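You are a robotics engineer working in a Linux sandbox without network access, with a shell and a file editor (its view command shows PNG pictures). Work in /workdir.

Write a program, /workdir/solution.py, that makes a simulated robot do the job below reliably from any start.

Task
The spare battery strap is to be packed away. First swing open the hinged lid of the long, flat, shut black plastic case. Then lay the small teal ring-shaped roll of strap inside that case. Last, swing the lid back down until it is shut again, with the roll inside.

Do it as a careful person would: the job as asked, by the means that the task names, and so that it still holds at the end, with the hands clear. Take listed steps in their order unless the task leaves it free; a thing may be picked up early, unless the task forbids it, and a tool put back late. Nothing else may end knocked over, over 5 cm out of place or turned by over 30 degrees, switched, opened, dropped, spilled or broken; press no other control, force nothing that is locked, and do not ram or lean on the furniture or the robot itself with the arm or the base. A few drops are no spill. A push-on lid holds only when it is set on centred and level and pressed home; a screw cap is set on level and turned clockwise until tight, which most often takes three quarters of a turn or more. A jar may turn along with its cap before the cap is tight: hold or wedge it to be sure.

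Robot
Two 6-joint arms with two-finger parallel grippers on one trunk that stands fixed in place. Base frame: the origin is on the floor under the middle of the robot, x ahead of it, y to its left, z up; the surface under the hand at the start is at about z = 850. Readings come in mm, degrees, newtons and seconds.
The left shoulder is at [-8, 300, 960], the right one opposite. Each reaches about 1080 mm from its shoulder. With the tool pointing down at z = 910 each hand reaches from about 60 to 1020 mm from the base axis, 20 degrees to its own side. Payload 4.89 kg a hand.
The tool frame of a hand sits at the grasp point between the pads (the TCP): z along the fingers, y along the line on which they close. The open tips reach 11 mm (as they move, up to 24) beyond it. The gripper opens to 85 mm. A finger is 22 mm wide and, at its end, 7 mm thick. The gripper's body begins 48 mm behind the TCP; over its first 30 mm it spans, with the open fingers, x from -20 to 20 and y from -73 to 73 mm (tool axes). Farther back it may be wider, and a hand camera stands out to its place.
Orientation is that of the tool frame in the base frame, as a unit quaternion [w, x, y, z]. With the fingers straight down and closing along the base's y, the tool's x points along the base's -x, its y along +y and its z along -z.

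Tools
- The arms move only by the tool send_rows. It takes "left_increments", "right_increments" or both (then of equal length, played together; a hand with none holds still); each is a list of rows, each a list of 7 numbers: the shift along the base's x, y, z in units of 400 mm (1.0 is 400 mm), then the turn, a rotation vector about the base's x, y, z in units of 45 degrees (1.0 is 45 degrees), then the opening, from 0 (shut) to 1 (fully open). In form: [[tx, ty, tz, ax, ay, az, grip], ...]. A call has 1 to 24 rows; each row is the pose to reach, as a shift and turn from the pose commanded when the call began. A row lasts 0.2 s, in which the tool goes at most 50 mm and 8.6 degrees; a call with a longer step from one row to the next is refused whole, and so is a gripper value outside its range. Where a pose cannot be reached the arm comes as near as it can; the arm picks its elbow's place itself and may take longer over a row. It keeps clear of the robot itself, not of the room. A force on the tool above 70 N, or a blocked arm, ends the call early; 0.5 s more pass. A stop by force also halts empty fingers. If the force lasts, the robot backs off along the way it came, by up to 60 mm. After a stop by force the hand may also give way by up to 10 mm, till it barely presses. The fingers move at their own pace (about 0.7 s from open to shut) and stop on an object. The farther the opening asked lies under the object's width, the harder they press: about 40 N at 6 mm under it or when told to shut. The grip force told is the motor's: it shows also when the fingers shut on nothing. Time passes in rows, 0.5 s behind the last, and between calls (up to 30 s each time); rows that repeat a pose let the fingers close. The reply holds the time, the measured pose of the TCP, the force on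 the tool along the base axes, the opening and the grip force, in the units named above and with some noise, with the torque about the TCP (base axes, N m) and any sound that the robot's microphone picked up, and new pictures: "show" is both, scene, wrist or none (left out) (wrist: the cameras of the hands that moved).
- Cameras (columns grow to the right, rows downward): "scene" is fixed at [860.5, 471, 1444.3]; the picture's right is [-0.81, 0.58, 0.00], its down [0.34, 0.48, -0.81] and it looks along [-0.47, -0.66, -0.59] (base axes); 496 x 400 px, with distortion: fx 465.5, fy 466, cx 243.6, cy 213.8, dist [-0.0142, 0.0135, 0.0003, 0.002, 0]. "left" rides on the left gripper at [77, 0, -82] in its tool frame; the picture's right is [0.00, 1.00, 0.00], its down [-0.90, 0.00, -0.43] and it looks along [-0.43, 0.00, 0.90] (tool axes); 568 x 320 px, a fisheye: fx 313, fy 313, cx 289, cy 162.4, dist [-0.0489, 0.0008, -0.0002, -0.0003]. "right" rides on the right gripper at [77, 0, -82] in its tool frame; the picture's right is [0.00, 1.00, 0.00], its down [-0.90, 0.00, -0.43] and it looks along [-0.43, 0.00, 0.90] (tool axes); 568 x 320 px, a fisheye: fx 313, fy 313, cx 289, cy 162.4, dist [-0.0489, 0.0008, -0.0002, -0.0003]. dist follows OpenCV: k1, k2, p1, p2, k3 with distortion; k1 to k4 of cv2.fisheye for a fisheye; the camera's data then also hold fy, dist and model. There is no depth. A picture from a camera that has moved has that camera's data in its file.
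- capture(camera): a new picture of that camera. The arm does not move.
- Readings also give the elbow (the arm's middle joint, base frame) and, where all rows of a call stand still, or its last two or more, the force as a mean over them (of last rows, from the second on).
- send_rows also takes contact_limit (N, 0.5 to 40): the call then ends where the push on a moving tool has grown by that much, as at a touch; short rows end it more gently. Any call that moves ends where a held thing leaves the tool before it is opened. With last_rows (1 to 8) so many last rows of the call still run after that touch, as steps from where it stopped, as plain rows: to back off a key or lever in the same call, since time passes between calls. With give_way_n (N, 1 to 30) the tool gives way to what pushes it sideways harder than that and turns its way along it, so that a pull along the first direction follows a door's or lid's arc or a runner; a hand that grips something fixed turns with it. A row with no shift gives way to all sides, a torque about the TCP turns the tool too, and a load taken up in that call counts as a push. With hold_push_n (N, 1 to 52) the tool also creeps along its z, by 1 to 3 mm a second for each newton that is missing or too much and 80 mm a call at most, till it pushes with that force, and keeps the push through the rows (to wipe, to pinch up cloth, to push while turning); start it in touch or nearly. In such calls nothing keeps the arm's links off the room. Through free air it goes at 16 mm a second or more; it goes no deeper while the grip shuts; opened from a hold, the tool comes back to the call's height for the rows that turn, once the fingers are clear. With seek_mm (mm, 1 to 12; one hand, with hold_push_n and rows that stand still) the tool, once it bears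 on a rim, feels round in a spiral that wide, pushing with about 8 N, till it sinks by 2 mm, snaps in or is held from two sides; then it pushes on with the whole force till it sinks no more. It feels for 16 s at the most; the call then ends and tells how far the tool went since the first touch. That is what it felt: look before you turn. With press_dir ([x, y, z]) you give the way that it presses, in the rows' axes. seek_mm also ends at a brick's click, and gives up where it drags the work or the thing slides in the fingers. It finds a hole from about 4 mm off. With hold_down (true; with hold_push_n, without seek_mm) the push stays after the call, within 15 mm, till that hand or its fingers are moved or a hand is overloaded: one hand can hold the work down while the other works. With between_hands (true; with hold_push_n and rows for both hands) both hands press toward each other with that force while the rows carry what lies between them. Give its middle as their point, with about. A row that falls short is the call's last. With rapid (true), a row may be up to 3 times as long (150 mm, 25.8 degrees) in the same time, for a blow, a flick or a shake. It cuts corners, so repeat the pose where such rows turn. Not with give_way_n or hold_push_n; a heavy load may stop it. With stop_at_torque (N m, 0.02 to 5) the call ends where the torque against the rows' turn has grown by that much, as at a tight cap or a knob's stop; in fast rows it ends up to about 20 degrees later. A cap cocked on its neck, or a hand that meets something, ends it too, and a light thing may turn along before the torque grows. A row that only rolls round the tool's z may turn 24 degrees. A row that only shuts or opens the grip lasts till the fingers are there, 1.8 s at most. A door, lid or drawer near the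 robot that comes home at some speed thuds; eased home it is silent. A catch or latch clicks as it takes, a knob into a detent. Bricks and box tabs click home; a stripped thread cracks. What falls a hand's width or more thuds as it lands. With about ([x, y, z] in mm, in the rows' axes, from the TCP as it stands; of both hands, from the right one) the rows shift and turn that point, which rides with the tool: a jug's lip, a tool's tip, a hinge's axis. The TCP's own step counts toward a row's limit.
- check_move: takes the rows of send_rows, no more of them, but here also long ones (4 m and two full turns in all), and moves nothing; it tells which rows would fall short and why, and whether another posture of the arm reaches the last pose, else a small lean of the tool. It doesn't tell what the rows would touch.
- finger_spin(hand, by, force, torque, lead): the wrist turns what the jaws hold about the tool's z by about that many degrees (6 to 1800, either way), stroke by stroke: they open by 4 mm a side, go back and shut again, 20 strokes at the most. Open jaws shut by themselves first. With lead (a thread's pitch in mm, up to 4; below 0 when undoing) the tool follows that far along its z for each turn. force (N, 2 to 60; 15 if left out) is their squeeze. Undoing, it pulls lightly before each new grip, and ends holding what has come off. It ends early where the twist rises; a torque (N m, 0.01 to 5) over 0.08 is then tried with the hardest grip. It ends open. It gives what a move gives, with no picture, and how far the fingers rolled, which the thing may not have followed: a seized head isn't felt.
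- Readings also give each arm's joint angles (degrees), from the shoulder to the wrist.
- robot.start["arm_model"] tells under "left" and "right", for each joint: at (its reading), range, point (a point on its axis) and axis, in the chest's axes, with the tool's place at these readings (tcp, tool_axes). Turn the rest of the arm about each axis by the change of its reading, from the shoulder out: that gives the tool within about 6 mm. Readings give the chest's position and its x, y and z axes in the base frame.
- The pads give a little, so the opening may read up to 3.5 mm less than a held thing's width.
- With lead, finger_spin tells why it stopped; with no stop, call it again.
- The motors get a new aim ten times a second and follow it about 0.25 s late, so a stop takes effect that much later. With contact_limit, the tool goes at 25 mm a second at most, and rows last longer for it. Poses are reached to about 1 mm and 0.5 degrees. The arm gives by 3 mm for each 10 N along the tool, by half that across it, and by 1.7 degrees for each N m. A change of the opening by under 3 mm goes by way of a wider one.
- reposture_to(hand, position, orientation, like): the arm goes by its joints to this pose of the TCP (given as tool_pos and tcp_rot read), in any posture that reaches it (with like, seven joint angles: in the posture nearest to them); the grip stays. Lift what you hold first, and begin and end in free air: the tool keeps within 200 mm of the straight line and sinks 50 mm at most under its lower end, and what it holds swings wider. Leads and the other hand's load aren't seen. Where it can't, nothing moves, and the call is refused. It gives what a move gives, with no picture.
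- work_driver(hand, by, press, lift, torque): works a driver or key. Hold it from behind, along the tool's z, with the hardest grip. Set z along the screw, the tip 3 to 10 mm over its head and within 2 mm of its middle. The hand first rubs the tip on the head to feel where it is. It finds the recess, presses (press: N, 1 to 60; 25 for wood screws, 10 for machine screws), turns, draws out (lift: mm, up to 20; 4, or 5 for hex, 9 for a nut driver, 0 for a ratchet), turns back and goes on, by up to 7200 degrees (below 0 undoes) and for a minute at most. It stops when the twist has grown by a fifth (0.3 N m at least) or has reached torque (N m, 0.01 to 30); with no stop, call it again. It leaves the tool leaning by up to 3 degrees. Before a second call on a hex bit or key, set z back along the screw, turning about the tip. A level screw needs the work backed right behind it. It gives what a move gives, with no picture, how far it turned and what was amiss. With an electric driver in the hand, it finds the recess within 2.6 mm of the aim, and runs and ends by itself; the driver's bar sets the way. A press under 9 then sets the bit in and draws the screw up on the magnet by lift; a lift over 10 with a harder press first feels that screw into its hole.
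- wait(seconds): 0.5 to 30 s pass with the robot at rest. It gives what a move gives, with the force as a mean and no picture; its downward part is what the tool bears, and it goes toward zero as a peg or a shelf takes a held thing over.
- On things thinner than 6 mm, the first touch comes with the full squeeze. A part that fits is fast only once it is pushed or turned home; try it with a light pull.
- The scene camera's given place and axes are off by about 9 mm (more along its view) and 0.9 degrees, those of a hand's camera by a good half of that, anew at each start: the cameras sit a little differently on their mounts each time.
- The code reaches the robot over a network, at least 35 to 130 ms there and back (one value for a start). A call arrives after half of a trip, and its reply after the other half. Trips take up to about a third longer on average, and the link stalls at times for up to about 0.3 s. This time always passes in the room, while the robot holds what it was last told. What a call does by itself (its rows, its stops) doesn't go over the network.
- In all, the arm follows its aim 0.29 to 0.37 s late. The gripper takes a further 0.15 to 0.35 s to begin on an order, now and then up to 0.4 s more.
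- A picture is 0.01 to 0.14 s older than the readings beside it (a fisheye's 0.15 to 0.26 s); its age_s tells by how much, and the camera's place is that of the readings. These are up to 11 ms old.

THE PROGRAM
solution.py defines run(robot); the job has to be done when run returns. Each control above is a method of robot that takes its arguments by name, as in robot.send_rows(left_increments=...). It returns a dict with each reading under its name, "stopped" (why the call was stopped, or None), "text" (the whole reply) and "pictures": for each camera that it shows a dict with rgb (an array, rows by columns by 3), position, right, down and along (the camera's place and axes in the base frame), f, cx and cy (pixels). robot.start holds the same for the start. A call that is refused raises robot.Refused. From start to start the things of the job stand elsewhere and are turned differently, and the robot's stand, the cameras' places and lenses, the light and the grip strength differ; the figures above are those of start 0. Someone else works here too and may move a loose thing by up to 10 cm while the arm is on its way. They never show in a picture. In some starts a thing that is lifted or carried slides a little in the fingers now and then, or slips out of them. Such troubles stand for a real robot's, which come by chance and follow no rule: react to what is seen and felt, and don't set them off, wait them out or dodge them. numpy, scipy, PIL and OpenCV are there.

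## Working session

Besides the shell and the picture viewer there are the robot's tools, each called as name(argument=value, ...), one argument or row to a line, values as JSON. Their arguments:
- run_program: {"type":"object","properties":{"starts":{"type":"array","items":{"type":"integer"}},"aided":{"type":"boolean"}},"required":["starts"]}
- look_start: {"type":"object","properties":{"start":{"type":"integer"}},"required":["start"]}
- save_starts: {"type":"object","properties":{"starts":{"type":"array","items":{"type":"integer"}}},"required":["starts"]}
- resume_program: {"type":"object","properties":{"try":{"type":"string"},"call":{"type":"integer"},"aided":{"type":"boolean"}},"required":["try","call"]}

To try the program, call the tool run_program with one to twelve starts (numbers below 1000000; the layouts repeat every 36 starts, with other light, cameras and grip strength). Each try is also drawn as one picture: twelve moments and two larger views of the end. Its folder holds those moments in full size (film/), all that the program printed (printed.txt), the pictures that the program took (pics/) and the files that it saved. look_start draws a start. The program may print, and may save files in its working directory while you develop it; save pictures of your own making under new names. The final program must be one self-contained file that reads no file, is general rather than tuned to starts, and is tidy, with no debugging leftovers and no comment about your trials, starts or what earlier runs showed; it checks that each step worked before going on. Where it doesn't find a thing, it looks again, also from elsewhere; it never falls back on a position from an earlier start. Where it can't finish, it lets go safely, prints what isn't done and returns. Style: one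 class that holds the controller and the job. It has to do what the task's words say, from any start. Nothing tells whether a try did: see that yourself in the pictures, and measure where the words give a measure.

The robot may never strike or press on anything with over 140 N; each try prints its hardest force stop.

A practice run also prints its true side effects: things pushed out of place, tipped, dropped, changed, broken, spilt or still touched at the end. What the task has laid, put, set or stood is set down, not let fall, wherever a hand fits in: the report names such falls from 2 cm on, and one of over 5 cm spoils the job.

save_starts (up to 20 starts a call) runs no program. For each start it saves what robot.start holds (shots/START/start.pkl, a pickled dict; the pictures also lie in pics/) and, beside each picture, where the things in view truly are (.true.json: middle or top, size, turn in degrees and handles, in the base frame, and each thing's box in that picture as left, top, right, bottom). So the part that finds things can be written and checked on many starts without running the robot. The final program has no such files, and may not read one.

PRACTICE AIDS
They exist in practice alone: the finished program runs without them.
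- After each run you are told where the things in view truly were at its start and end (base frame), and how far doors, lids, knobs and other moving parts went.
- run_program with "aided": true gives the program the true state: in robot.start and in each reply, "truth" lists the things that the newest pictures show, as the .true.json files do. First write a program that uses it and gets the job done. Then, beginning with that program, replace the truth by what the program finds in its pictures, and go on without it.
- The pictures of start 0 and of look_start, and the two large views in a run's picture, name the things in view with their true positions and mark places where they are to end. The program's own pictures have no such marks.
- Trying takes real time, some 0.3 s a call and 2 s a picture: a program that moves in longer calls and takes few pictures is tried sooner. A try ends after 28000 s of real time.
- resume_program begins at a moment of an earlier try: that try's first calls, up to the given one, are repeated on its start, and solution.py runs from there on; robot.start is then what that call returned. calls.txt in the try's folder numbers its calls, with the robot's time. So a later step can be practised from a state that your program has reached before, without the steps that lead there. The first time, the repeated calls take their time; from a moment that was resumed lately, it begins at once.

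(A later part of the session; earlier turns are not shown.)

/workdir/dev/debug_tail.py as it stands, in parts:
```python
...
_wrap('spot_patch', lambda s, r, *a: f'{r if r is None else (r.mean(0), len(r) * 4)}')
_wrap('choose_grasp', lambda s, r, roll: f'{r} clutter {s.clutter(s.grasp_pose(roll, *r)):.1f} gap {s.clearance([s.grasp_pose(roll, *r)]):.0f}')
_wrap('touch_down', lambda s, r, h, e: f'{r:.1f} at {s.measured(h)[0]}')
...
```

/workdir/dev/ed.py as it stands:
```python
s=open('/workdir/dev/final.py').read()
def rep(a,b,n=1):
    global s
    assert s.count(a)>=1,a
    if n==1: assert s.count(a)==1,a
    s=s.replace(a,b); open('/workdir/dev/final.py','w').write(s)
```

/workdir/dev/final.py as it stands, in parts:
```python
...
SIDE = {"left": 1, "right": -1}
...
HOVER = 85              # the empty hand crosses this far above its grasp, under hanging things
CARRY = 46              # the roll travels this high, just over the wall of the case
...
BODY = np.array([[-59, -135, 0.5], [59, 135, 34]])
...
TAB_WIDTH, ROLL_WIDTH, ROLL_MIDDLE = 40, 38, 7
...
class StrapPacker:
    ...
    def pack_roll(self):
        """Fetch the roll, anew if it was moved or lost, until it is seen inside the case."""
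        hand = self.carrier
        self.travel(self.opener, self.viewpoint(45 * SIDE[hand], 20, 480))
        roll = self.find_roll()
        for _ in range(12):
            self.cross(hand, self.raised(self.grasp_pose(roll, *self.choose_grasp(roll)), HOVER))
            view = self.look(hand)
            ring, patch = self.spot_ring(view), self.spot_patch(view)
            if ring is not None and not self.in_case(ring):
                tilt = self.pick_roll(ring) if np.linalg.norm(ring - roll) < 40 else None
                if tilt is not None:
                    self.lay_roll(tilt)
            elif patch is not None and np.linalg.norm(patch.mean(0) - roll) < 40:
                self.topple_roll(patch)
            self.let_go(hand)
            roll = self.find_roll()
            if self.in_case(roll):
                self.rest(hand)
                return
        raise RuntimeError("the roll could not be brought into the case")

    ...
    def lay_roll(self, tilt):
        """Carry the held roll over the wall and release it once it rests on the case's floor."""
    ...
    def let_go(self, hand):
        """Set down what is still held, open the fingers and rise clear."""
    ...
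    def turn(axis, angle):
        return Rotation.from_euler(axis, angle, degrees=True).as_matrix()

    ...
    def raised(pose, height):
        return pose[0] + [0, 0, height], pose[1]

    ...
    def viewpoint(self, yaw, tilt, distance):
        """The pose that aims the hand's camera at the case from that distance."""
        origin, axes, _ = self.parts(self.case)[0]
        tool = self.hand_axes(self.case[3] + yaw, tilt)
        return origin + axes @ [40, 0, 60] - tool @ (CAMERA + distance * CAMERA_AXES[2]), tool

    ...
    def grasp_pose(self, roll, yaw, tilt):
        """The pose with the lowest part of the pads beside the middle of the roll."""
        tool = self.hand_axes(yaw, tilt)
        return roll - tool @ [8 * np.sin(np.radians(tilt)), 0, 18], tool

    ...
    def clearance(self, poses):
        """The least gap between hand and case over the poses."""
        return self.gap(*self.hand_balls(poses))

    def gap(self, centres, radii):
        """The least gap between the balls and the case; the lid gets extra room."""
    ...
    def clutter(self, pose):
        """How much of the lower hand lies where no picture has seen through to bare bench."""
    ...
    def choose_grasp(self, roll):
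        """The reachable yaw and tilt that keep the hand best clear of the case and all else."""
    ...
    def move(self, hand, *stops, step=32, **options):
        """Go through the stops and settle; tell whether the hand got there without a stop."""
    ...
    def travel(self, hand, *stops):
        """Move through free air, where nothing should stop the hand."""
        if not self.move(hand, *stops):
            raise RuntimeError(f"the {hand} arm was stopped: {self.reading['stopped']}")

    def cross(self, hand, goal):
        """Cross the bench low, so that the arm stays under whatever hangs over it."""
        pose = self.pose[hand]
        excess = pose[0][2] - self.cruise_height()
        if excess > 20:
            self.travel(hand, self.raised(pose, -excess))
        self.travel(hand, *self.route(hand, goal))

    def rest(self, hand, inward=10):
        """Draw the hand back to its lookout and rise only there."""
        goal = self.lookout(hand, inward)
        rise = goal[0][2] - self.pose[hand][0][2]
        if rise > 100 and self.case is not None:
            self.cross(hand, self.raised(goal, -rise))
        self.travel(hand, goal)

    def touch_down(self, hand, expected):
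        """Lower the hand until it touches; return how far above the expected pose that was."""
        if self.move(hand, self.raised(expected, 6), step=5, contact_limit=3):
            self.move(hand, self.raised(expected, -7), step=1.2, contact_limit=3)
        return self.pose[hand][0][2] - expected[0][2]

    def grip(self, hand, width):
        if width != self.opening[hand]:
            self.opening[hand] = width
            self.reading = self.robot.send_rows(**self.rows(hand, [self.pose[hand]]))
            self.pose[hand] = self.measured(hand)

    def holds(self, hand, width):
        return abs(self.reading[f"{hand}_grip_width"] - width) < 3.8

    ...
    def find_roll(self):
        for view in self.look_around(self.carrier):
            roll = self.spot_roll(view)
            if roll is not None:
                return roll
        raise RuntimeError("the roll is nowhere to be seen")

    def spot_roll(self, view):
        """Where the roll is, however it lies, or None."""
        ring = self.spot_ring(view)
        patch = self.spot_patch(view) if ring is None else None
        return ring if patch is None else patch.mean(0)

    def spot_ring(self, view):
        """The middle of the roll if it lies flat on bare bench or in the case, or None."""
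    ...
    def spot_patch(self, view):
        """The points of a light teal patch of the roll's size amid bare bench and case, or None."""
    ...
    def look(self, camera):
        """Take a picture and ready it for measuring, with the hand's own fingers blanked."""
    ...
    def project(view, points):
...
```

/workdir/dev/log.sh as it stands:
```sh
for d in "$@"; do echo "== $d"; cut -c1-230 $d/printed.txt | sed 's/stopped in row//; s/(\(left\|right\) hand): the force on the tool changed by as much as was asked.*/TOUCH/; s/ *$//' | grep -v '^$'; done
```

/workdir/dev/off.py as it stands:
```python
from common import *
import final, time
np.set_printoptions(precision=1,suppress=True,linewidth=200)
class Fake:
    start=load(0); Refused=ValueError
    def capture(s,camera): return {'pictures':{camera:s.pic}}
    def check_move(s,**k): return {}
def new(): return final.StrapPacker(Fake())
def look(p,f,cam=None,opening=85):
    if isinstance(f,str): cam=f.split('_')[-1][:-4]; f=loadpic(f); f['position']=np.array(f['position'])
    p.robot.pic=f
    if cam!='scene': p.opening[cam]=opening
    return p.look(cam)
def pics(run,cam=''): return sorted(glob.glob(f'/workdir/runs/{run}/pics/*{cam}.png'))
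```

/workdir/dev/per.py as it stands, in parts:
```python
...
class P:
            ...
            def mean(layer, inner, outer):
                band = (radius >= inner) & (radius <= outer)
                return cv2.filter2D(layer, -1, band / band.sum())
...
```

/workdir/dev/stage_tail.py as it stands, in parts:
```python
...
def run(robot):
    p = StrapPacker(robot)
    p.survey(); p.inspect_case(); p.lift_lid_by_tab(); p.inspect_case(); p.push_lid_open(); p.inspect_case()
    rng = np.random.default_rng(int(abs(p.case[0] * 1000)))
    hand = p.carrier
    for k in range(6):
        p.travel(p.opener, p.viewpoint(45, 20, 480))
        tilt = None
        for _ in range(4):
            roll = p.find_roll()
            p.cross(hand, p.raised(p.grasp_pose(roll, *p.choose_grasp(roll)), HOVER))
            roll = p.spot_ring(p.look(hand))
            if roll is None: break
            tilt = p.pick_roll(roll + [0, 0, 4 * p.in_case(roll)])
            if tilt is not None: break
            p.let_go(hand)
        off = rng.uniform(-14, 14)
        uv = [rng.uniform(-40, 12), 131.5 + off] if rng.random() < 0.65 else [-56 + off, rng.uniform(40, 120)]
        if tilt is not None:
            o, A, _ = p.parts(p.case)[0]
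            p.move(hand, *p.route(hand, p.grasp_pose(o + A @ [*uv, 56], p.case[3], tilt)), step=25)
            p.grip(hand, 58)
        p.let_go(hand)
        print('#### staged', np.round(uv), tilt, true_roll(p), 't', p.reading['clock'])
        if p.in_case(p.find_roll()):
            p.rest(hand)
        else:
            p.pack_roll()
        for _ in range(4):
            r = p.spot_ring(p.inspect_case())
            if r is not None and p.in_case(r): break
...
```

View /tmp/m.png

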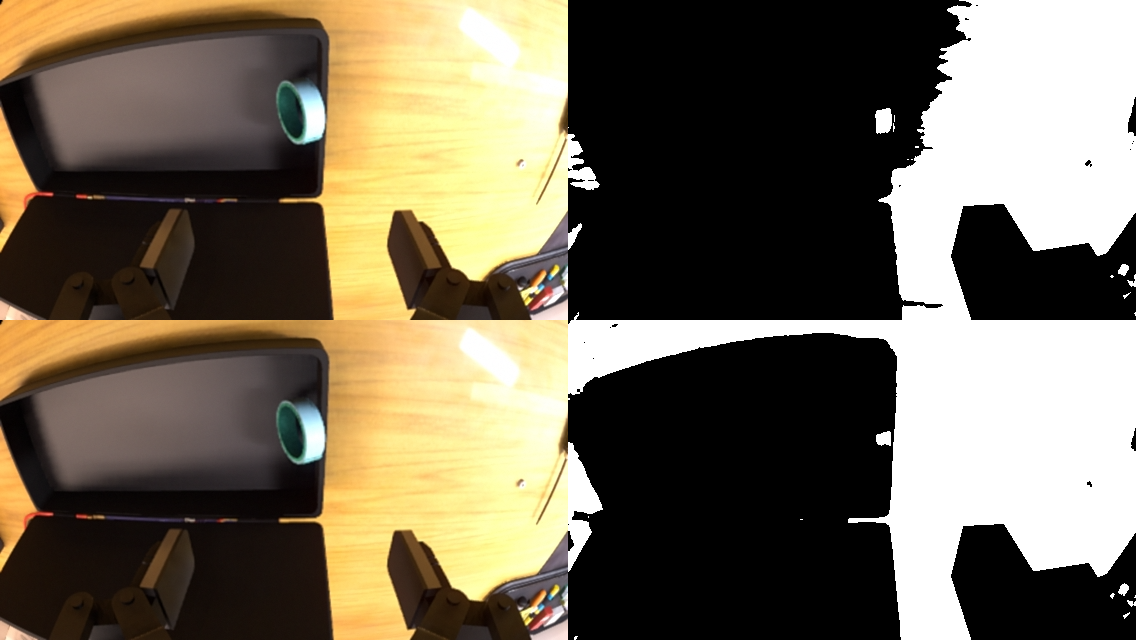

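```bash
cd /workdir/dev; cat > e4.py <<'EOF'
from ed import rep
import ed
def cut(a,b): s=ed.s; return s[s.index(a):s.index(b)]
rep('''        wood = (np.abs(hue - np.median(hue[light > 0.85])) < 14) & (saturation > 0.12)
        glare = np.minimum(red, green) > 240
''','''        glare = (red > 240) & (green > 205)
        wood = (np.abs(hue - np.median(hue[(light > 0.8) & ~glare])) < 14) & (saturation > 0.12)
''')
rep(cut("    def pack_roll","    def lay_roll"), '''    def pack_roll(self):
        """Fetch the roll, anew if it was moved or lost, until it is seen inside the case."""
        self.travel(self.opener, self.viewpoint(45 * SIDE[self.carrier], 20, 480))
        roll = self.find_roll()
        for _ in range(12):
            self.fetch_roll(roll)
            self.let_go(self.carrier)
            roll = self.find_roll()
            if self.in_case(roll):
                self.rest(self.carrier)
                return
        raise RuntimeError("the roll could not be brought into the case")

    def fetch_roll(self, expected):
        """Look at the roll from close by; carry it in if it lies flat and free, else stroke it."""
        hand = self.carrier
        self.cross(hand, self.raised(self.choose_grasp(expected)[0], HOVER))
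        view = self.look(hand)
        roll = self.spot_roll(view)
        if roll is None or np.linalg.norm(roll - expected) > 40:
            return
        grasp, tilt = self.choose_grasp(roll)
        free = self.beyond_rim(roll) > 10 and self.clearance([grasp]) > 2.5
        if not free or self.spot_ring(view) is None:
            patch = self.spot_patch(view)
            self.stroke_roll(roll[None] if patch is None else patch)
        elif self.pick_roll(roll, grasp):
            self.lay_roll(tilt)

    def stroke_roll(self, patch):
        """Draw the roll away from the walls with shut fingertips, broadside so that it falls flat."""
        hand, middle = self.carrier, patch.mean(0)
        way = max((self.turn("z", angle)[:, 0] for angle in range(0, 360, 10)),
                  key=lambda way: min(self.gap(middle + 20 * way, 0), 32) - 2 * np.std(patch @ way))
        top, _ = self.choose_grasp(np.append(middle[:2], self.case[2] + ROLL_WIDTH + 10))
        self.grip(hand, 0)
        self.cross(hand, self.raised(top, 50))
        if self.move(hand, self.raised(top, 12), step=5, contact_limit=3):
            self.move(hand, self.raised(top, -36), step=1.2, contact_limit=2)
        position, axes = self.raised(self.pose[hand], -1)
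        self.move(hand, (position, axes), (position + 35 * way, axes), step=3, contact_limit=15)
        self.travel(hand, self.raised(self.pose[hand], 50))

    def pick_roll(self, roll, grasp):
        """Grip the roll across its outside and lift it; tell whether it is held."""
        hand = self.carrier
        self.opening[hand] = ROLL_WIDTH + 20
        self.cross(hand, self.raised(grasp, HOVER))
        height = self.touch_down(hand, self.raised(grasp, -2))
        if height > 10:
            return False
        self.travel(hand, self.raised(self.pose[hand], 4))
        between = self.spot_ring(self.look(hand))
        if between is None or np.linalg.norm(between - roll) > 8:
            return False
        self.bench_error = height
        self.grip(hand, 0)
        if self.holds(hand, ROLL_WIDTH):
            self.move(hand, self.raised(self.pose[hand], CARRY), step=12)
        return self.holds(hand, ROLL_WIDTH)

''')
rep("        self.case = None\n","        self.case = None\n        self.bench_error = 0.0  # how far above its seen height the bench was felt\n")
rep("abs(self.pose[hand][0][2] - home[0][2]) < 6","abs(self.pose[hand][0][2] - home[0][2] - self.bench_error) < 6")
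rep(cut("    def in_case","    def cruise_height"),'''    def beyond_rim(self, points):
        """How far outside the case the points lie, seen from above; negative inside."""
        local = (points - self.case[:3]) @ self.turn("z", self.case[3])
        return np.max(np.abs(local[..., :2]) - BODY[1, :2], axis=-1)

    def in_case(self, points):
        return self.beyond_rim(points) < -17

''')
rep('"""The reachable yaw and tilt that keep the hand best clear of the case and all else."""','"""The reachable pose, with its tilt, that keeps best clear of the case and all else."""')
rep('''        for choice in sorted(costs, key=costs.get):
            pose = self.grasp_pose(roll, *choice)
''','''        for yaw, tilt in sorted(costs, key=costs.get):
            pose = self.grasp_pose(roll, yaw, tilt)
''')
rep("                return choice\n","                return pose, tilt\n")
EOF
python3 e4.py
python3 - <<'EOF'
s=open('/workdir/dev/debug_tail.py').read()
s=s.replace("topple_roll","stroke_roll")
s=s.replace("f'{r} clutter {s.clutter(s.grasp_pose(roll, *r)):.1f} gap {s.clearance([s.grasp_pose(roll, *r)]):.0f}'","f'({np.degrees(np.arctan2(-r[0][1][0, 1], r[0][1][1, 1])):.0f}, {r[1]}) clutter {s.clutter(r[0]):.1f} gap {s.clearance([r[0]]):.0f}'")
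open('/workdir/dev/debug_tail.py','w').write(s)
s=open('/workdir/dev/stage_tail.py').read()
a=s.index("        for _ in range(4):\n            roll = p.find"); b=s.index("        if tilt is not None:\n            o, A")
s=s[:a]+'''        for _ in range(5):
            roll = p.find_roll()
            p.cross(hand, p.raised(p.choose_grasp(roll)[0], HOVER))
            v = p.look(hand); roll = p.spot_ring(v)
            if roll is None: break
            g, t = p.choose_grasp(roll)
            if p.clearance([g]) < 6:
                print('## fixture-stroke'); q = p.spot_patch(v); p.stroke_roll(roll[None] if q is None else q)
            else:
                e = p.bench_error
                if p.pick_roll(roll, g): tilt = t
                if p.in_case(roll): p.bench_error = e
                if tilt: break
            p.let_go(hand)
        kind = rng.random(); off = rng.uniform(2, 10) * rng.choice([-1, 1]); z = 56
        uv = [rng.uniform(-35, 15), 131.5 + off] if kind < 0.5 else [-54 + off, rng.uniform(40, 120)]
        if kind > 0.7: uv = [rng.uniform(-30, 60), 185]; z = 9
'''+s[b:]
s=s.replace('''            p.grip(hand, 58)
''','''            if z < 50:
                p.touch_down(hand, p.raised(p.pose[hand], -49)); p.let_go(hand); p.grip(hand, 0)
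                a, b = [p.grasp_pose(o + A @ [uv[0], w, 12], p.case[3] - 90, 40) for w in (222, 181)]
                p.cross(hand, p.raised(a, 80)); p.move(hand, a, b, step=5, contact_limit=4); p.travel(hand, a, p.raised(a, 60))
            p.grip(hand, 58)
''').replace("range(6)","range(5)")
open('/workdir/dev/stage_tail.py','w').write(s)
EOF
cd ..; cat dev/final.py dev/debug_tail.py dev/stage_tail.py > solution.py; python3 -c "import solution"
cat > dev/st.sh <<'EOF'
for d in "$@"; do python3 /workdir/dev/brief.py $d | sed 's/####/\n##/g; s/stopped in row [0-9]* (left hand): the held thing left the tool; the commanded pose is now the measured one/SLIP/g; s/!!grip left[^!]*as far along as the tool got//g; s/array//g; s/c[0-9]*\.[0-9]g/g/g' | cut -c1-360; done
EOF
```

```text
(no output)
```

run_program(
  starts=[22,24,29,34],
  aided=true,
)

```text
start 22: the program ran to its end; ended at 765 s after 407 calls; force stops 0; side effects: car was pushed out of place; hook and loop roll was let fall 3 cm into its place; picture: runs/016_start22/film.png
truly, at the start (base frame, mm): battery case lid middle [568.0, -225.0, 888.0], turned to -0.0 degrees (shut 0.0, open 92.0); hook and loop roll middle [922.0, 56.0, 856.0], turned 95.0 degrees; battery case top [569.0, -225.0, 854.0], turned -90.0 degrees; hex driver middle [589.0, 167.0, 859.0], turned 1.0 degrees; pliers handle middle [389.0, 192.0, 858.0], turned to 0.0 degrees (shut 0.0, open 32.0); nylon spacer middle [623.0, 114.0, 852.0], turned -86.0 degrees; body clip middle [431.0, 304.0, 914.0], turned -65.0 degrees; right body post middle [435.0, 305.0, 909.0], turned to -0.0 degrees (shut -90.0, open 90.0); pliers middle [396.0, 223.0, 857.0], turned -153.0 degrees; left body post middle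 [526.0, 309.0, 909.0], turned to -0.0 degrees (shut -90.0, open 90.0); body clip middle [524.0, 313.0, 914.0], turned -144.0 degrees; front wheel middle [378.0, 353.0, 896.0], turned -86.0 degrees; battery case middle [569.0, -225.0, 867.0], turned -90.0 degrees; steering trim knob middle [707.0, -632.0, 1043.0], turned to -0.0 degrees (shut -90.0, open 90.0); left steering knuckle middle [575.0, 365.0, 896.0], turned to 0.0 degrees (shut -14.0, open 14.0); front wheel middle [581.0, 365.0, 896.0], turned 94.0 degrees
truly, at the end (base frame, mm): battery case lid middle [566.0, -226.0, 888.0], turned to -0.0 degrees (shut 0.0, open 92.0); hook and loop roll middle [546.0, -140.0, 860.0], turned -81.0 degrees; battery case top [566.0, -226.0, 854.0], turned -90.0 degrees; right front axle middle [442.0, 244.0, 896.0], turned to 4.3 degrees (shut 0.0, open 360.0); front wheel middle [448.0, 247.0, 896.0], turned -66.0 degrees; right steering knuckle middle [453.0, 249.0, 896.0], turned to -0.3 degrees (shut -14.0, open 14.0); body clip middle [514.0, 219.0, 914.0], turned -45.0 degrees; right body post middle [518.0, 222.0, 909.0], turned to 0.0 degrees (shut -90.0, open 90.0); red battery lead middle [436.0, 323.0, 907.0]; black battery lead middle [442.0, 326.0, 909.0]; battery case middle [566.0, -226.0, 867.0], turned -90.0 degrees; right front battery strap middle [437.0, 335.0, 895.0], turned -70.0 degrees; right battery plug middle [425.0, 352.0, 907.0], turned 24.0 degrees; pliers handle middle [388.0, 193.0, 858.0], turned to 0.0 degrees (shut 0.0, open 32.0); pliers middle [397.0, 224.0, 857.0], turned -156.0 degrees; pack A connector middle [415.0, 375.0, 907.0], turned to -0.0 degrees (shut 0.0, open 40.0)
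truly, parts that move: battery case lid turns from 0 (shut) to 92 (open) degrees: -0 at the start, -0 to 90.3 on the way, -0 at the end; pliers handle turns from 0 (shut) to 32 (open) degrees: 0 at the start, 0 to 0 on the way, 0 at the end; right body post turns from -90 (shut) to 90 (open) degrees: -0 at the start, -0 to -0 on the way, 0 at the end; left body post turns from -90 (shut) to 90 (open) degrees: -0 at the start, -0 to -0 on the way, 0 at the end; steering trim knob turns from -90 (shut) to 90 (open) degrees: -0 at the start, -0 to -0 on the way, -0 at the end; left steering knuckle turns from -14 (shut) to 14 (open) degrees: 0 at the start, -0.3 to 0 on the way, -0.3 at the end; pack C connector turns from 0 (shut) to 40 (open) degrees: -0 at the start, -0 to -0 on the way, -0 at the end; pack D connector turns from 0 (shut) to 40 (open) degrees: -0 at the start, -0 to -0 on the way, -0 at the end

start 24: the program crashed; ended at 1737 s after 866 calls; force stops 0; side effects: none; picture: runs/016_start24/film.png
truly, at the start (base frame, mm): battery case lid middle [669.0, -125.0, 888.0], turned to -0.0 degrees (shut 0.0, open 92.0); hook and loop roll middle [949.0, 173.0, 856.0], turned -17.0 degrees; battery case top [669.0, -125.0, 854.0], turned -90.0 degrees; body clip middle [531.0, 404.0, 914.0], turned -65.0 degrees; pliers handle middle [489.0, 292.0, 858.0], turned to 0.0 degrees (shut 0.0, open 32.0); right body post middle [535.0, 405.0, 909.0], turned to -0.0 degrees (shut -90.0, open 90.0); pliers middle [496.0, 323.0, 857.0], turned -153.0 degrees; hex driver middle [689.0, 267.0, 859.0], turned 1.0 degrees; left body post middle [626.0, 409.0, 909.0], turned to -0.0 degrees (shut -90.0, open 90.0); front wheel middle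 [478.0, 453.0, 896.0], turned -86.0 degrees; left steering knuckle middle [675.0, 465.0, 896.0], turned to 0.0 degrees (shut -14.0, open 14.0); front wheel middle [681.0, 466.0, 896.0], turned 94.0 degrees; black battery lead middle [500.0, 529.0, 909.0]; red battery lead middle [494.0, 529.0, 908.0]; right front battery strap middle [499.0, 540.0, 895.0], turned -90.0 degrees; right battery plug middle [494.0, 560.0, 907.0], turned 4.0 degrees
truly, at the end (base frame, mm): battery case lid middle [730.0, -123.0, 946.0], turned to 91.8 degrees (shut 0.0, open 92.0); hook and loop roll middle [656.0, -8.0, 873.0], turned -135.0 degrees; battery case top [668.0, -123.0, 854.0], turned -90.0 degrees; pliers handle middle [489.0, 292.0, 858.0], turned to 0.0 degrees (shut 0.0, open 32.0); pliers middle [496.0, 323.0, 857.0], turned -153.0 degrees; front wheel middle [478.0, 453.0, 896.0], turned -86.0 degrees; transmitter power switch middle [807.0, -483.0, 1042.0], slid to 0.0 (shut 0.0, open 8.0); hex driver middle [689.0, 267.0, 859.0], turned 1.0 degrees; steering wheel middle [766.0, -544.0, 1002.0], turned to 0.0 degrees (shut 0.0, open 35.0); steering trim knob middle [807.0, -532.0, 1043.0], turned to -0.0 degrees (shut -90.0, open 90.0); battery case middle [668.0, -123.0, 867.0], turned -90.0 degrees; throttle trigger middle [810.0, -491.0, 951.0], turned to -0.0 degrees (shut 0.0, open 24.0); charging lead plug middle [765.0, -223.0, 853.0], turned 0.0 degrees; right front battery strap middle [499.0, 540.0, 895.0], turned -90.0 degrees; nylon spacer middle [723.0, 214.0, 852.0], turned -86.0 degrees; radio transmitter middle [810.0, -518.0, 966.0], turned -90.0 degrees
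truly, parts that move: battery case lid turns from 0 (shut) to 92 (open) degrees: -0 at the start, -0 to 91.8 on the way, 91.8 at the end; pliers handle turns from 0 (shut) to 32 (open) degrees: 0 at the start, 0 to 0 on the way, 0 at the end; right body post turns from -90 (shut) to 90 (open) degrees: -0 at the start, -0 to -0 on the way, -0 at the end; left body post turns from -90 (shut) to 90 (open) degrees: -0 at the start, -0 to -0 on the way, -0 at the end; left steering knuckle turns from -14 (shut) to 14 (open) degrees: 0 at the start, 0 to 0 on the way, 0 at the end; pack C connector turns from 0 (shut) to 40 (open) degrees: -0 at the start, -0 to -0 on the way, -0 at the end; pack D connector turns from 0 (shut) to 40 (open) degrees: -0 at the start, -0 to -0 on the way, -0 at the end; charger mode switch slides from 0 (shut) to 14 (open) mm: 0 at the start, 0 to 0 on the way, 0 at the end
659.2,  -7.1, 871.2]), 1196)
>> stroke_roll t 1606.6
   choose_grasp (-0, 10) clutter 0.0 gap 14
   grip left 0 -> 0.0 29.5N  
   route 1 gap 45
   move left [659.   -7.6 926.6] err 1.7 F [-0.4 -0.5  0.6] w 0.0  
   move left [658.7  -7.5 915.2] err 37.0 F [ 0.4 -0.5  0.9] w 0.0  stopped in row 23 (left hand): the force on the tool changed by as much as was asked; the commanded pose now l
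   grip left 58 -> 58.5 0.0N  
   grip left 85 -> 85.1 0.0N  
   spot_ring [665.   -5.5 855.2]
   route 1 gap 41
   track_case True [ 669.4 -122.8  848.4   -0.    92. ] q=0.94 other 92 0.94
   spot_ring [666.    1.  855.4]
   spot_ring None
   spot_patch (array([665.3, -10.8, 871.4]), 1012)
   choose_grasp (-0, 10) clutter 0.0 gap 4
   route 1 gap 42
   spot_ring [666.   -7.5 855.4]
   choose_grasp (-0, 10) clutter 0.0 gap 5
   spot_patch (array([658.9,  -6.8, 871.4]), 1204)
>> stroke_roll t 1654.7
   choose_grasp (-0, 10) clutter 0.0 gap 14
   grip left 0 -> 0.0 29.3N  
   route 1 gap 45
   move left [657.6  -7.1 915.7] err 37.3 F [ 0.2 -0.2  0.2] w 0.0  stopped in row 23 (left hand): the force on the tool changed by as much as was asked; the commanded pose now l
   grip left 58 -> 57.8 0.1N  
   grip left 85 -> 84.9 0.0N  
   spot_ring [665.   -5.  855.4]
   route 1 gap 41
   track_case True [ 669.6 -123.1  848.4    0.    92. ] q=0.94 other 92 0.94
   spot_ring [666.    0.  855.4]
   spot_ring None
   spot_patch (array([665.5, -10.8, 871.4]), 1024)
   choose_grasp (-0, 10) clutter 0.0 gap 4
   route 1 gap 41
   spot_ring [666.   -7.5 855.4]
   choose_grasp (-0, 10) clutter 0.0 gap 6
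   spot_patch (array([659.1,  -7.2, 871.4]), 1204)
>> stroke_roll t 1703.8
   choose_grasp (-0, 10) clutter 0.0 gap 14
   grip left 0 -> 0.0 27.2N  
   route 1 gap 45
   move left [658.3  -7.1 915.8] err 37.4 F [-1.4 -1.2  0.5] w 0.0  stopped in row 22 (left hand): the force on the tool changed by as much as was asked; the commanded pose now l
   grip left 58 -> 58.5 0.0N  
   grip left 85 -> 85.1 0.0N  
   spot_ring [665.   -5.5 855.4]
   route 1 gap 42
Traceback (most recent call last):
  File "solution.py", line 838, in run
    p.work()
    ~~~~~~^^
  File "solution.py", line 111, in work
    raise RuntimeError("a step failed too often")
RuntimeError: a step failed too often

start 29: the program ran to its end; ended at 692 s after 370 calls; force stops 0; side effects: none; picture: runs/016_start29/film.png
truly, at the start (base frame, mm): battery case lid middle [568.0, -175.0, 888.0], turned to -0.0 degrees (shut 0.0, open 92.0); hook and loop roll middle [604.0, 70.0, 856.0], turned -80.0 degrees; battery case top [569.0, -175.0, 854.0], turned -90.0 degrees; transmitter power switch middle [707.0, -533.0, 1042.0], slid to 0.0 (shut 0.0, open 8.0); steering trim knob middle [707.0, -582.0, 1043.0], turned to -0.0 degrees (shut -90.0, open 90.0); steering wheel middle [665.0, -594.0, 1002.0], turned to 0.0 degrees (shut 0.0, open 35.0); throttle trigger middle [710.0, -541.0, 951.0], turned to -0.0 degrees (shut 0.0, open 24.0); radio transmitter middle [710.0, -568.0, 966.0], turned -90.0 degrees; hex driver middle [589.0, 217.0, 859.0], turned 1.0 degrees; nylon spacer middle [623.0, 164.0, 852.0], turned -86.0 degrees; red charging lead middle [723.0, -365.0, 853.0]; black charging lead middle [726.0, -359.0, 854.0]; charging lead plug middle [665.0, -273.0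, 853.0], turned 0.0 degrees; left body post middle [526.0, 359.0, 909.0], turned to -0.0 degrees (shut -90.0, open 90.0); body clip middle [524.0, 363.0, 914.0], turned -144.0 degrees; charger stop key middle [844.0, -337.0, 900.0], slid to -0.0 (shut 0.0, open 2.0)
truly, at the end (base frame, mm): battery case lid middle [573.0, -177.0, 888.0], turned to -0.0 degrees (shut 0.0, open 92.0); hook and loop roll middle [549.0, -127.0, 860.0], turned -101.0 degrees; battery case top [574.0, -177.0, 854.0], turned -91.0 degrees; battery case middle [574.0, -177.0, 867.0], turned -91.0 degrees; body clip middle [431.0, 354.0, 914.0], turned -65.0 degrees; right body post middle [436.0, 355.0, 909.0], turned to -0.0 degrees (shut -90.0, open 90.0); pliers handle middle [389.0, 242.0, 858.0], turned to 0.0 degrees (shut 0.0, open 32.0); pack C connector middle [656.0, -161.0, 879.0], turned to -0.0 degrees (shut 0.0, open 40.0); pliers middle [396.0, 273.0, 857.0], turned -153.0 degrees; battery pack middle [657.0, -147.0, 869.0], turned -90.0 degrees; body clip middle [524.0, 363.0, 914.0], turned -144.0 degrees; left body post middle [526.0, 359.0, 909.0], turned to -0.0 degrees (shut -90.0, open 90.0); hex driver middle [589.0, 217.0, 859.0], turned 1.0 degrees; front wheel middle [378.0, 403.0, 896.0], turned -86.0 degrees; right front axle middle [372.0, 403.0, 896.0], turned to -0.0 degrees (shut 0.0, open 360.0); charging lead plug middle [665.0, -273.0, 853.0], turned 0.0 degrees
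truly, parts that move: battery case lid turns from 0 (shut) to 92 (open) degrees: -0 at the start, -0 to 88.7 on the way, -0 at the end; transmitter power switch slides from 0 (shut) to 8 (open) mm: 0 at the start, 0 to 0 on the way, 0 at the end; steering trim knob turns from -90 (shut) to 90 (open) degrees: -0 at the start, -0 to -0 on the way, -0 at the end; steering wheel turns from 0 (shut) to 35 (open) degrees: 0 at the start, 0 to 0 on the way, 0 at the end; throttle trigger turns from 0 (shut) to 24 (open) degrees: -0 at the start, -0 to -0 on the way, -0 at the end; left body post turns from -90 (shut) to 90 (open) degrees: -0 at the start, -0 to -0 on the way, -0 at the end; charger stop key slides from 0 (shut) to 2 (open) mm: -0 at the start, -0 to -0 on the way, -0 at the end; right body post turns from -90 (shut) to 90 (open) degrees: -0 at the start, -0 to -0 on the way, -0 at the end

start 34: the program ran to its end; ended at 745 s after 414 calls; force stops 0; side effects: none; picture: runs/016_start34/film.png
truly, at the start (base frame, mm): battery case lid middle [669.0, -175.0, 888.0], turned to -0.0 degrees (shut 0.0, open 92.0); hook and loop roll middle [650.0, 156.0, 856.0], turned 140.0 degrees; battery case top [669.0, -175.0, 854.0], turned -90.0 degrees; transmitter power switch middle [807.0, -533.0, 1042.0], slid to 0.0 (shut 0.0, open 8.0); steering trim knob middle [807.0, -582.0, 1043.0], turned to -0.0 degrees (shut -90.0, open 90.0); steering wheel middle [766.0, -594.0, 1002.0], turned to 0.0 degrees (shut 0.0, open 35.0); throttle trigger middle [810.0, -541.0, 951.0], turned to -0.0 degrees (shut 0.0, open 24.0); radio transmitter middle [810.0, -568.0, 966.0], turned -90.0 degrees; pliers handle middle [489.0, 242.0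, 858.0], turned to 0.0 degrees (shut 0.0, open 32.0); pliers middle [496.0, 273.0, 857.0], turned -153.0 degrees; right body post middle [535.0, 355.0, 909.0], turned to -0.0 degrees (shut -90.0, open 90.0); charging lead plug middle [765.0, -273.0, 853.0], turned 0.0 degrees; hex driver middle [689.0, 217.0, 859.0], turned 1.0 degrees; red charging lead middle [823.0, -365.0, 853.0]; black charging lead middle [826.0, -358.0, 854.0]; left body post middle [626.0, 359.0, 909.0], turned to -0.0 degrees (shut -90.0, open 90.0)
truly, at the end (base frame, mm): battery case lid middle [669.0, -175.0, 888.0], turned to -0.0 degrees (shut 0.0, open 92.0); hook and loop roll middle [693.0, -124.0, 860.0], turned 21.0 degrees; battery case top [669.0, -175.0, 854.0], turned -90.0 degrees; battery case middle [669.0, -175.0, 867.0], turned -90.0 degrees; pack C connector middle [756.0, -161.0, 879.0], turned to -0.0 degrees (shut 0.0, open 40.0); pliers handle middle [489.0, 242.0, 858.0], turned to 0.0 degrees (shut 0.0, open 32.0); pliers middle [496.0, 273.0, 857.0], turned -153.0 degrees; battery pack middle [756.0, -147.0, 869.0], turned -90.0 degrees; right body post middle [535.0, 355.0, 909.0], turned to -0.0 degrees (shut -90.0, open 90.0); front wheel middle [478.0, 403.0, 896.0], turned -86.0 degrees; charging lead plug middle [765.0, -273.0, 853.0], turned 0.0 degrees; pack D connector middle [856.0, -161.0, 879.0], turned to -0.0 degrees (shut 0.0, open 40.0); body clip middle [624.0, 363.0, 914.0], turned -144.0 degrees; left body post middle [626.0, 359.0, 909.0], turned to -0.0 degrees (shut -90.0, open 90.0); battery pack middle [856.0, -147.0, 869.0], turned -90.0 degrees; hex driver middle [689.0, 217.0, 859.0], turned 1.0 degrees
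truly, parts that move: battery case lid turns from 0 (shut) to 92 (open) degrees: -0 at the start, -0 to 91.2 on the way, -0 at the end; transmitter power switch slides from 0 (shut) to 8 (open) mm: 0 at the start, 0 to 0 on the way, 0 at the end; steering trim knob turns from -90 (shut) to 90 (open) degrees: -0 at the start, -0 to -0 on the way, -0 at the end; steering wheel turns from 0 (shut) to 35 (open) degrees: 0 at the start, 0 to 0 on the way, 0 at the end; throttle trigger turns from 0 (shut) to 24 (open) degrees: -0 at the start, -0 to -0 on the way, -0 at the end; pliers handle turns from 0 (shut) to 32 (open) degrees: 0 at the start, 0 to 0 on the way, 0 at the end; right body post turns from -90 (shut) to 90 (open) degrees: -0 at the start, -0 to -0 on the way, -0 at the end; left body post turns from -90 (shut) to 90 (open) degrees: -0 at the start, -0 to -0 on the way, -0 at the end
```

```bash
cd /workdir; bash dev/st.sh runs/016_*
```

```text
22 l0.98 r0.98 FIND 0°.78 TAB -0°.90 53°.88 OPEN 90°.98 (-15,10)g214 (-15,10)g224 PICK td0.2 (-15,10)g268 (-15,10)g267 PICK td0.3 gap-12 !! w 0.0  SLIP td2.1 
## staged [ 48. 185.] 10 (([115.3, 265.4,   6. ]), 0) t 136.2 (-90,10)g89 (-90,10)g90 PICK td0.2 LAY 90°.95 !! w 0.2  SLIP 90°.98 
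## result True (([-25.8,  77.6,  10. ]), 0) case [ 567.  -226.9  847.9   -0.6   90.5] t 180.6 (15,10)g8 (15,10)g2 ## fixture-stroke STROKE_ROLL (-0,10)g19 (15,20)g16 (15,20)g17 PICK td4.9 td3.0 
## staged [ 16. 185.] 20 (([  8.2, 171. ,   6. ]), 0) t 280.5 (-75,10)g12 (-75,10)g14 PICK td-0.0 LAY 91°.97 td-0.2 90°.98 
## result True (([-13.5,  50.4,  10. ]), 0) case [ 567.  -226.6  848.    -0.6   90.4] t 327.7 (15,10)g15 (15,10)g13 PICK td4.0 !! w 0.0  SLIP td1.6 
## staged [-24. 185.] 10 (([-19.1, 112.4,  10. ]), 0) t 400.3 (-15,10)g619 90°.98 
## result True (([-19. , 112.9,  10. ]), 0) case [ 566.9 -227.   848.    -0.6   90.3] t 435.1 (-0,10)g7 (-0,10)g2 ## fixture-stroke STROKE_ROLL (-15,10)g12 (15,10)g-1 (30,10)g0 ## fixture-stroke STROKE_ROLL (-0,10)g15 (15,10)g13 (15,10)g13 PICK td3.9 
## staged [-10. 134.] 10 (([-12.3, 133.9,  40. ]), 0) t 544.6 (-30,20)g15 (-15,20)g13 STROKE_ROLL (-45,20)g13 (-15,20)g11 (-0,20)g13 STROKE_ROLL (-30,20)g15 90°.98 
## again (([  0.2, 115.1,  23. ]), 90) (-30,10)g-6 gap-1 (-0,20)g5 STROKE_ROLL (-15,20)g12 gap4 90°.97 
## result True (([ 0.2, 98. , 10. ]), 180) case [ 566.8 -226.9  848.1   -0.6   90.4] t 655.1 (-30,10)g-7 gap0 (45,20)g-2 ## fixture-stroke STROKE_ROLL (-30,10)g9 gap5 (15,10)g12 (15,10)g10 PICK td4.0 
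## staged [-16. 126.] 10 (([-21.7,  86.7,  10. ]), 0) t 723.8 90°.97 
## result True (([-22. ,  86.9,  10. ]), 0) case [ 567.1 -227.2  848.2   -0.6   90.4] t 734.2 90°.97 SHUT -0°.80
24 l1.00 r0.98 FIND -1°.85 TAB -0°.83 54°.98 OPEN 92°.92 (-15,10)g170 (-15,10)g183 PICK td1.0 
## staged [-19. 139.] 10 (([-20.8, 147.5,  20. ]), 90) t 91.5 (-0,10)g7 (-0,10)g8 STROKE_ROLL (-15,10)g13 (-75,10)g19 (-75,10)g18 PICK td0.6 LAY 92°1.00 td-0.5 92°.92 
## result True (([-11.5,  51.8,  10. ]), 180) case [ 669.7 -124.8  848.     0.2   91.7] t 167.5 (-0,10)g20 (15,10)g15 PICK td3.9 !! w 0.2  SLIP td0.3 
## staged [ 24. 185.] 10 None t 240.4 (-90,10)g38 (-90,10)g40 PICK td-0.2 LAY 92°.99 td-0.1 92°.95 
## result True (([-13. ,  50.6,  10. ]), 180) case [ 670.1 -124.6  848.2    0.1   91.8] t 290.9 (-0,10)g19 (-0,10)g19 PICK td3.8 td1.4 
## staged [  9. 185.] 10 (([  5.3, 181.5,   6. ]), 180) t 361.9 (-90,10)g21 (-90,10)g23 PICK td-0.1 LAY 92°1.00 !! w 0.0  SLIP (-90,10)g60 PICK td-0.9 LAY 92°1.00 !! w 0.0  SLIP 92°.92 
## again (([-13.1, 114.8,  23. ]), 127) (-0,10)g4 (-0,10)g6 STROKE_ROLL (-0,10)g14 92°.93 
## result True (([-13.2, 114.5,  23. ]), 127) case [ 669.4 -124.5  848.6    0.1   91.7] t 477.6 (-0,10)g4 (-0,10)g5 ## fixture-stroke STROKE_ROLL (-0,10)g14 (-0,10)g8 (-0,10)g5 ## fixture-stroke STROKE_ROLL (-0,10)g14 (-0,10)g8 (-0,10)g4 ## fixture-stroke STROKE_ROLL (-0,10)g14 (-0,10)g8 (-0,10)g4 ## fixture-stroke STROKE_ROLL (-0,10)g14 (-0,10)g8 (-0,10)g4 
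## staged [-56.  54.] None (([-13.2, 114.5,  23. ]), 127) t 619.8 92°.97 
## again (([-13.2, 114.6,  23. ]), 127) (-0,10)g4 (-0,10)g6 STROKE_ROLL (-0,10)g14 92°.97 
## again (([-13.6, 114.4,  23. ]), 127) (-0,10)g3 (-0,10)g5 STROKE_ROLL (-0,10)g14 92°.94 
## result True (([-13.3, 114.5,  23. ]), 127) case [ 669.4 -124.5  848.5    0.1   91.8] t 724.6 (-0,10)g4 (-0,10)g6 ## fixture-stroke STROKE_ROLL (-0,10)g13 (-0,10)g8 (-0,10)g6 ## fixture-stroke STROKE_ROLL (-0,10)g15 (-0,10)g8 (-0,10)g6 ## fixture-stroke STROKE_ROLL (-0,10)g14 (-0,10)g8 (-0,10)g5 ## fixture-stroke STROKE_ROLL (-0,10)g14 (-0,10)g8 (-0,10)g6 
## staged [ 13. 138.] None (([-13.3, 116.5,  23. ]), 126) t 868.1 92°.90 
## again (([-13.6, 115.3,  23. ]), 126) (-0,10)g3 (-0,10)g6 STROKE_ROLL (-0,10)g14 92°.92 
## again (([-13.4, 115.2,  23. ]), 126) (-0,10)g3 (-0,10)g6 STROKE_ROLL (-0,10)g14 92°.91 
## again (([-13.2, 115.3,  23. ]), 126) (-0,10)g4 (-0,10)g6 STROKE_ROLL (-0,10)g14 92°.91 
## again (([-13.6, 115.2,  23. ]), 126) (-0,10)g4 (-0,10)g6 STROKE_ROLL (-0,10)g14 
## result True (([-13.6, 115.2,  23. ]), 126) case [ 669.7 -123.2  848.4    0.    91.9] t 1067.5 92°.92 (-0,10)g4 (-0,10)g6 STROKE_ROLL (-0,10)g14 92°.96 (-0,10)g4 (-0,10)g6 STROKE_ROLL (-0,10)g14 92°.92 (-0,10)g4 (-0,10)g6 STROKE_ROLL (-0,10)g14 92°.93 (-0,10)g4 (-0,10)g6 STROKE_ROLL (-0,10)g14 92°.94 (-0,10)g4 (-0,10)g5 STROKE_ROLL (-0,10)g13 92°.92 (-0,10
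29 l0.96 r0.96 FIND -1°.88 TAB 0°.83 52°.95 OPEN 89°.98 (-15,10)g41 (-15,10)g43 PICK td0.8 
## staged [-26. 124.] 10 (([-30.2,  90.9,  10. ]), 180) t 83.2 89°.95 
## result True (([-29.7,  90.9,  10. ]), 180) case [ 570.  -172.8  847.2    0.2   89.1] t 93.3 (30,10)g-3 (30,10)g-8 ## fixture-stroke STROKE_ROLL (15,10)g12 (30,30)g4 gap9 (30,30)g2 ## fixture-stroke STROKE_ROLL (30,20)g16 (-0,10)g-1 (-0,10)g-5 ## fixture-stroke STROKE_ROLL (-0,10)g9 (15,10)g3 (15,10)g2 ## fixture-stroke STROKE_ROLL (15,10)g16 (15,20)g18 (1
## staged [-57.  91.] 20 (([-100.6,   94.2,    6. ]), 0) t 269.4 (-0,10)g27 PICK td1.1 LAY 90°.94 td-0.2 89°.91 
## result True (([-22.8,  47.4,  10. ]), 0) case [ 571.6 -173.5  846.7   -0.2   89.4] t 314.9 (-0,10)g18 (-0,10)g14 PICK td5.2 (15,20)g14 (15,20)g15 PICK td6.3 gap-11 td4.0 gap-10 
## staged [ 54. 185.] 20 (([ 47.8, 185.6,   6. ]), 0) t 399.7 (-90,20)g16 (-90,20)g17 PICK td2.4 LAY 90°.95 td0.0 89°.93 
## result True (([-7.8, 47.5, 10. ]), 0) case [ 571.5 -175.6  847.    -0.4   89.3] t 450.5 (15,20)g14 (15,20)g13 PICK td5.9 
## staged [-25. 129.] 20 (([-32. ,  72.4,  10. ]), 180) t 493.8 89°.93 
## result True (([-31.8,  72. ,  10. ]), 180) case [ 571.3 -175.2  847.1   -0.4   89.3] t 503.8 (-0,10)g8 (-0,10)g5 ## fixture-stroke STROKE_ROLL (-0,10)g19 (15,10)g8 (15,10)g8 PICK td4.7 td2.5 
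## staged [ -1. 185.] 10 (([ -5.7, 179.2,   6. ]), 180) t 608.4 (-90,10)g20 (-90,10)g23 PICK td0.8 LAY 90°.95 td0.0 89°.90 
## result True (([-22.6,  48.5,  10. ]), 180) case [ 571.2 -175.7  847.    -0.4   89.3] t 660.5 89°.98 SHUT 1°.93
34 l1.00 r1.00 FIND 0°.87 TAB 0°.82 52°.90 OPEN 92°.93 (-15,10)g133 (-15,10)g132 PICK td-0.5 (-15,10)g90 PICK td-0.7 
## staged [-34. 139.] 10 (([-37.5, 187.9,   6. ]), 180) t 115.0 (-45,10)g17 (-45,10)g16 PICK td-0.5 LAY 92°1.00 td0.0 91°.91 
## result True (([-13.1,  49.4,  10. ]), 180) case [ 669.4 -173.4  848.9    0.3   91.2] t 164.0 (15,10)g17 (15,10)g14 PICK td3.1 td0.6 
## staged [-13. 185.] 10 (([-17.5, 176.5,   6. ]), 180) t 236.0 (-90,10)g23 (-90,10)g24 PICK td-1.1 LAY 92°.99 !! w 0.0  SLIP td16.8 91°.97 
## result True (([-16.3,  48.6,  10. ]), 180) case [ 669.6 -173.5  849.3    0.4   91.1] t 282.4 (15,10)g13 (15,10)g11 PICK td2.8 
## staged [ -7. 128.] 10 (([-16.8, 118.6,  24. ]), 111) t 323.3 91°.94 
## again (([-16.6, 118.9,  24. ]), 111) (-0,10)g-1 (-0,10)g10 STROKE_ROLL (-30,10)g13 91°.94 
## again (([-17.6, 110.9,  23. ]), 90) (-60,30)g1 gap4 (45,20)g-2 STROKE_ROLL (-45,10)g9 gap5 91°.99 
## result True (([-17.9,  98.7,  10. ]), 0) case [ 669.4 -173.6  849.     0.3   90.9] t 437.5 (45,20)g-1 (-0,10)g-8 ## fixture-stroke STROKE_ROLL (30,10)g12 (30,20)g4 gap2 (30,20)g3 ## fixture-stroke STROKE_ROLL (30,20)g12 (-0,30)g11 gap-4 (-0,30)g10 PICK gap5 td4.6 (-0,30)g10 gap5 (-0,30)g9 PICK gap4 td4.5 (-0,30)g10 gap5 (-0,30)g10 PICK gap5 td4.5 
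## staged [ -7. 134.] None (([23.9, 49.5, 10. ]), 0) t 582.2 gap5 92°.93 
## result True (([23.9, 49.6, 10. ]), 0) case [ 669.5 -173.8  849.     0.4   91.5] t 593.9 (-0,30)g13 (-0,30)g10 PICK gap6 td4.7 (-0,30)g10 gap5 (-0,30)g10 PICK gap5 td4.5 (-0,30)g10 gap6 (-0,30)g10 PICK gap6 td4.6 (-0,30)g10 gap5 (-0,30)g10 PICK gap5 td4.9 (-0,30)g10 gap5 (-0,30)g10 PICK gap6 td4.5 
## staged [-17. 127.] None (([23.9, 49.6, 10. ]), 0) t 701.1 gap5 91°.94 
## result True (([23.7, 49.4, 10. ]), 0) case [ 669.6 -173.5  848.9    0.4   91.2] t 712.8 91°.93 SHUT -0°.81
```

```bash
cd /workdir; bash dev/log.sh runs/016_start22 | grep -B6 -A16 'gap 619'; cd dev; cat > t.py <<'EOF'
from off import *
p=new(); p.case=np.array([567,-227,848,-.6,90.5])
for f in pics('016_start22','left'):
    v=look(p,f); p.bench_views=[]; r=p.spot_roll(v)
    if r is not None and r[1]>250: print(f,r,v['eye'],p.spot_ring(v)); px=p.project(v,r); im=v['rgb'][...,::-1].copy(); cv2.circle(im,tuple(np.int32(px).tolist()),25,(0,0,255)); cv2.imwrite('/tmp/m.png',np.hstack([im,np.uint8(np.dstack([v['bare'],v['teal'],v['bare']])*255)]))
EOF
python3 t.py
```

```text
   move left [ 401.9  200.  1121.2] err 2.2 F [0.9 0.2 0. ] w 85.2
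   spot_ring [426.5 586.  855. ]
   spot_ring None
   spot_patch None
   move left [ 401.9  200.  1121.2] err 2.2 F [ 0.5 -0.1  0.5] w 85.2
   spot_ring [426.5 586.  855. ]
   choose_grasp (-15, 10) clutter 11.3 gap 619
   move left [400.9 200.5 959.2] err 1.6 F [ 0.9  0.1 -0.2] w 85.2
   route 1 gap 281
   spot_ring None
   spot_patch None
   spot_ring None
   spot_patch None
   route 1 gap 280
   spot_ring None
   spot_patch None
   spot_ring None
   spot_patch (array([ 549.1, -121. ,  871. ]), 696)
   move left [ 401.1  200.8 1120.8] err 1.6 F [0.  0.5 0.7] w 85.2
   track_case True [ 566.9 -227.   848.    -0.6   90.3] q=0.98 other 90 0.98
   spot_ring [ 553.5 -112.5  855. ]
#### result True (array([-19. , 112.9,  10. ]), 0) case [ 566.9 -227.   848.    -0.6   90.3] t 435.1
   spot_ring None
/workdir/runs/016_start22/pics/250_left.png [426.5 585.  855. ] [ 308.4  213.2 1179.6] [426.5 585.  855. ]
/workdir/runs/016_start22/pics/254_left.png [426.5 586.  855. ] [ 308.5  213.3 1179.6] [426.5 586.  855. ]
```

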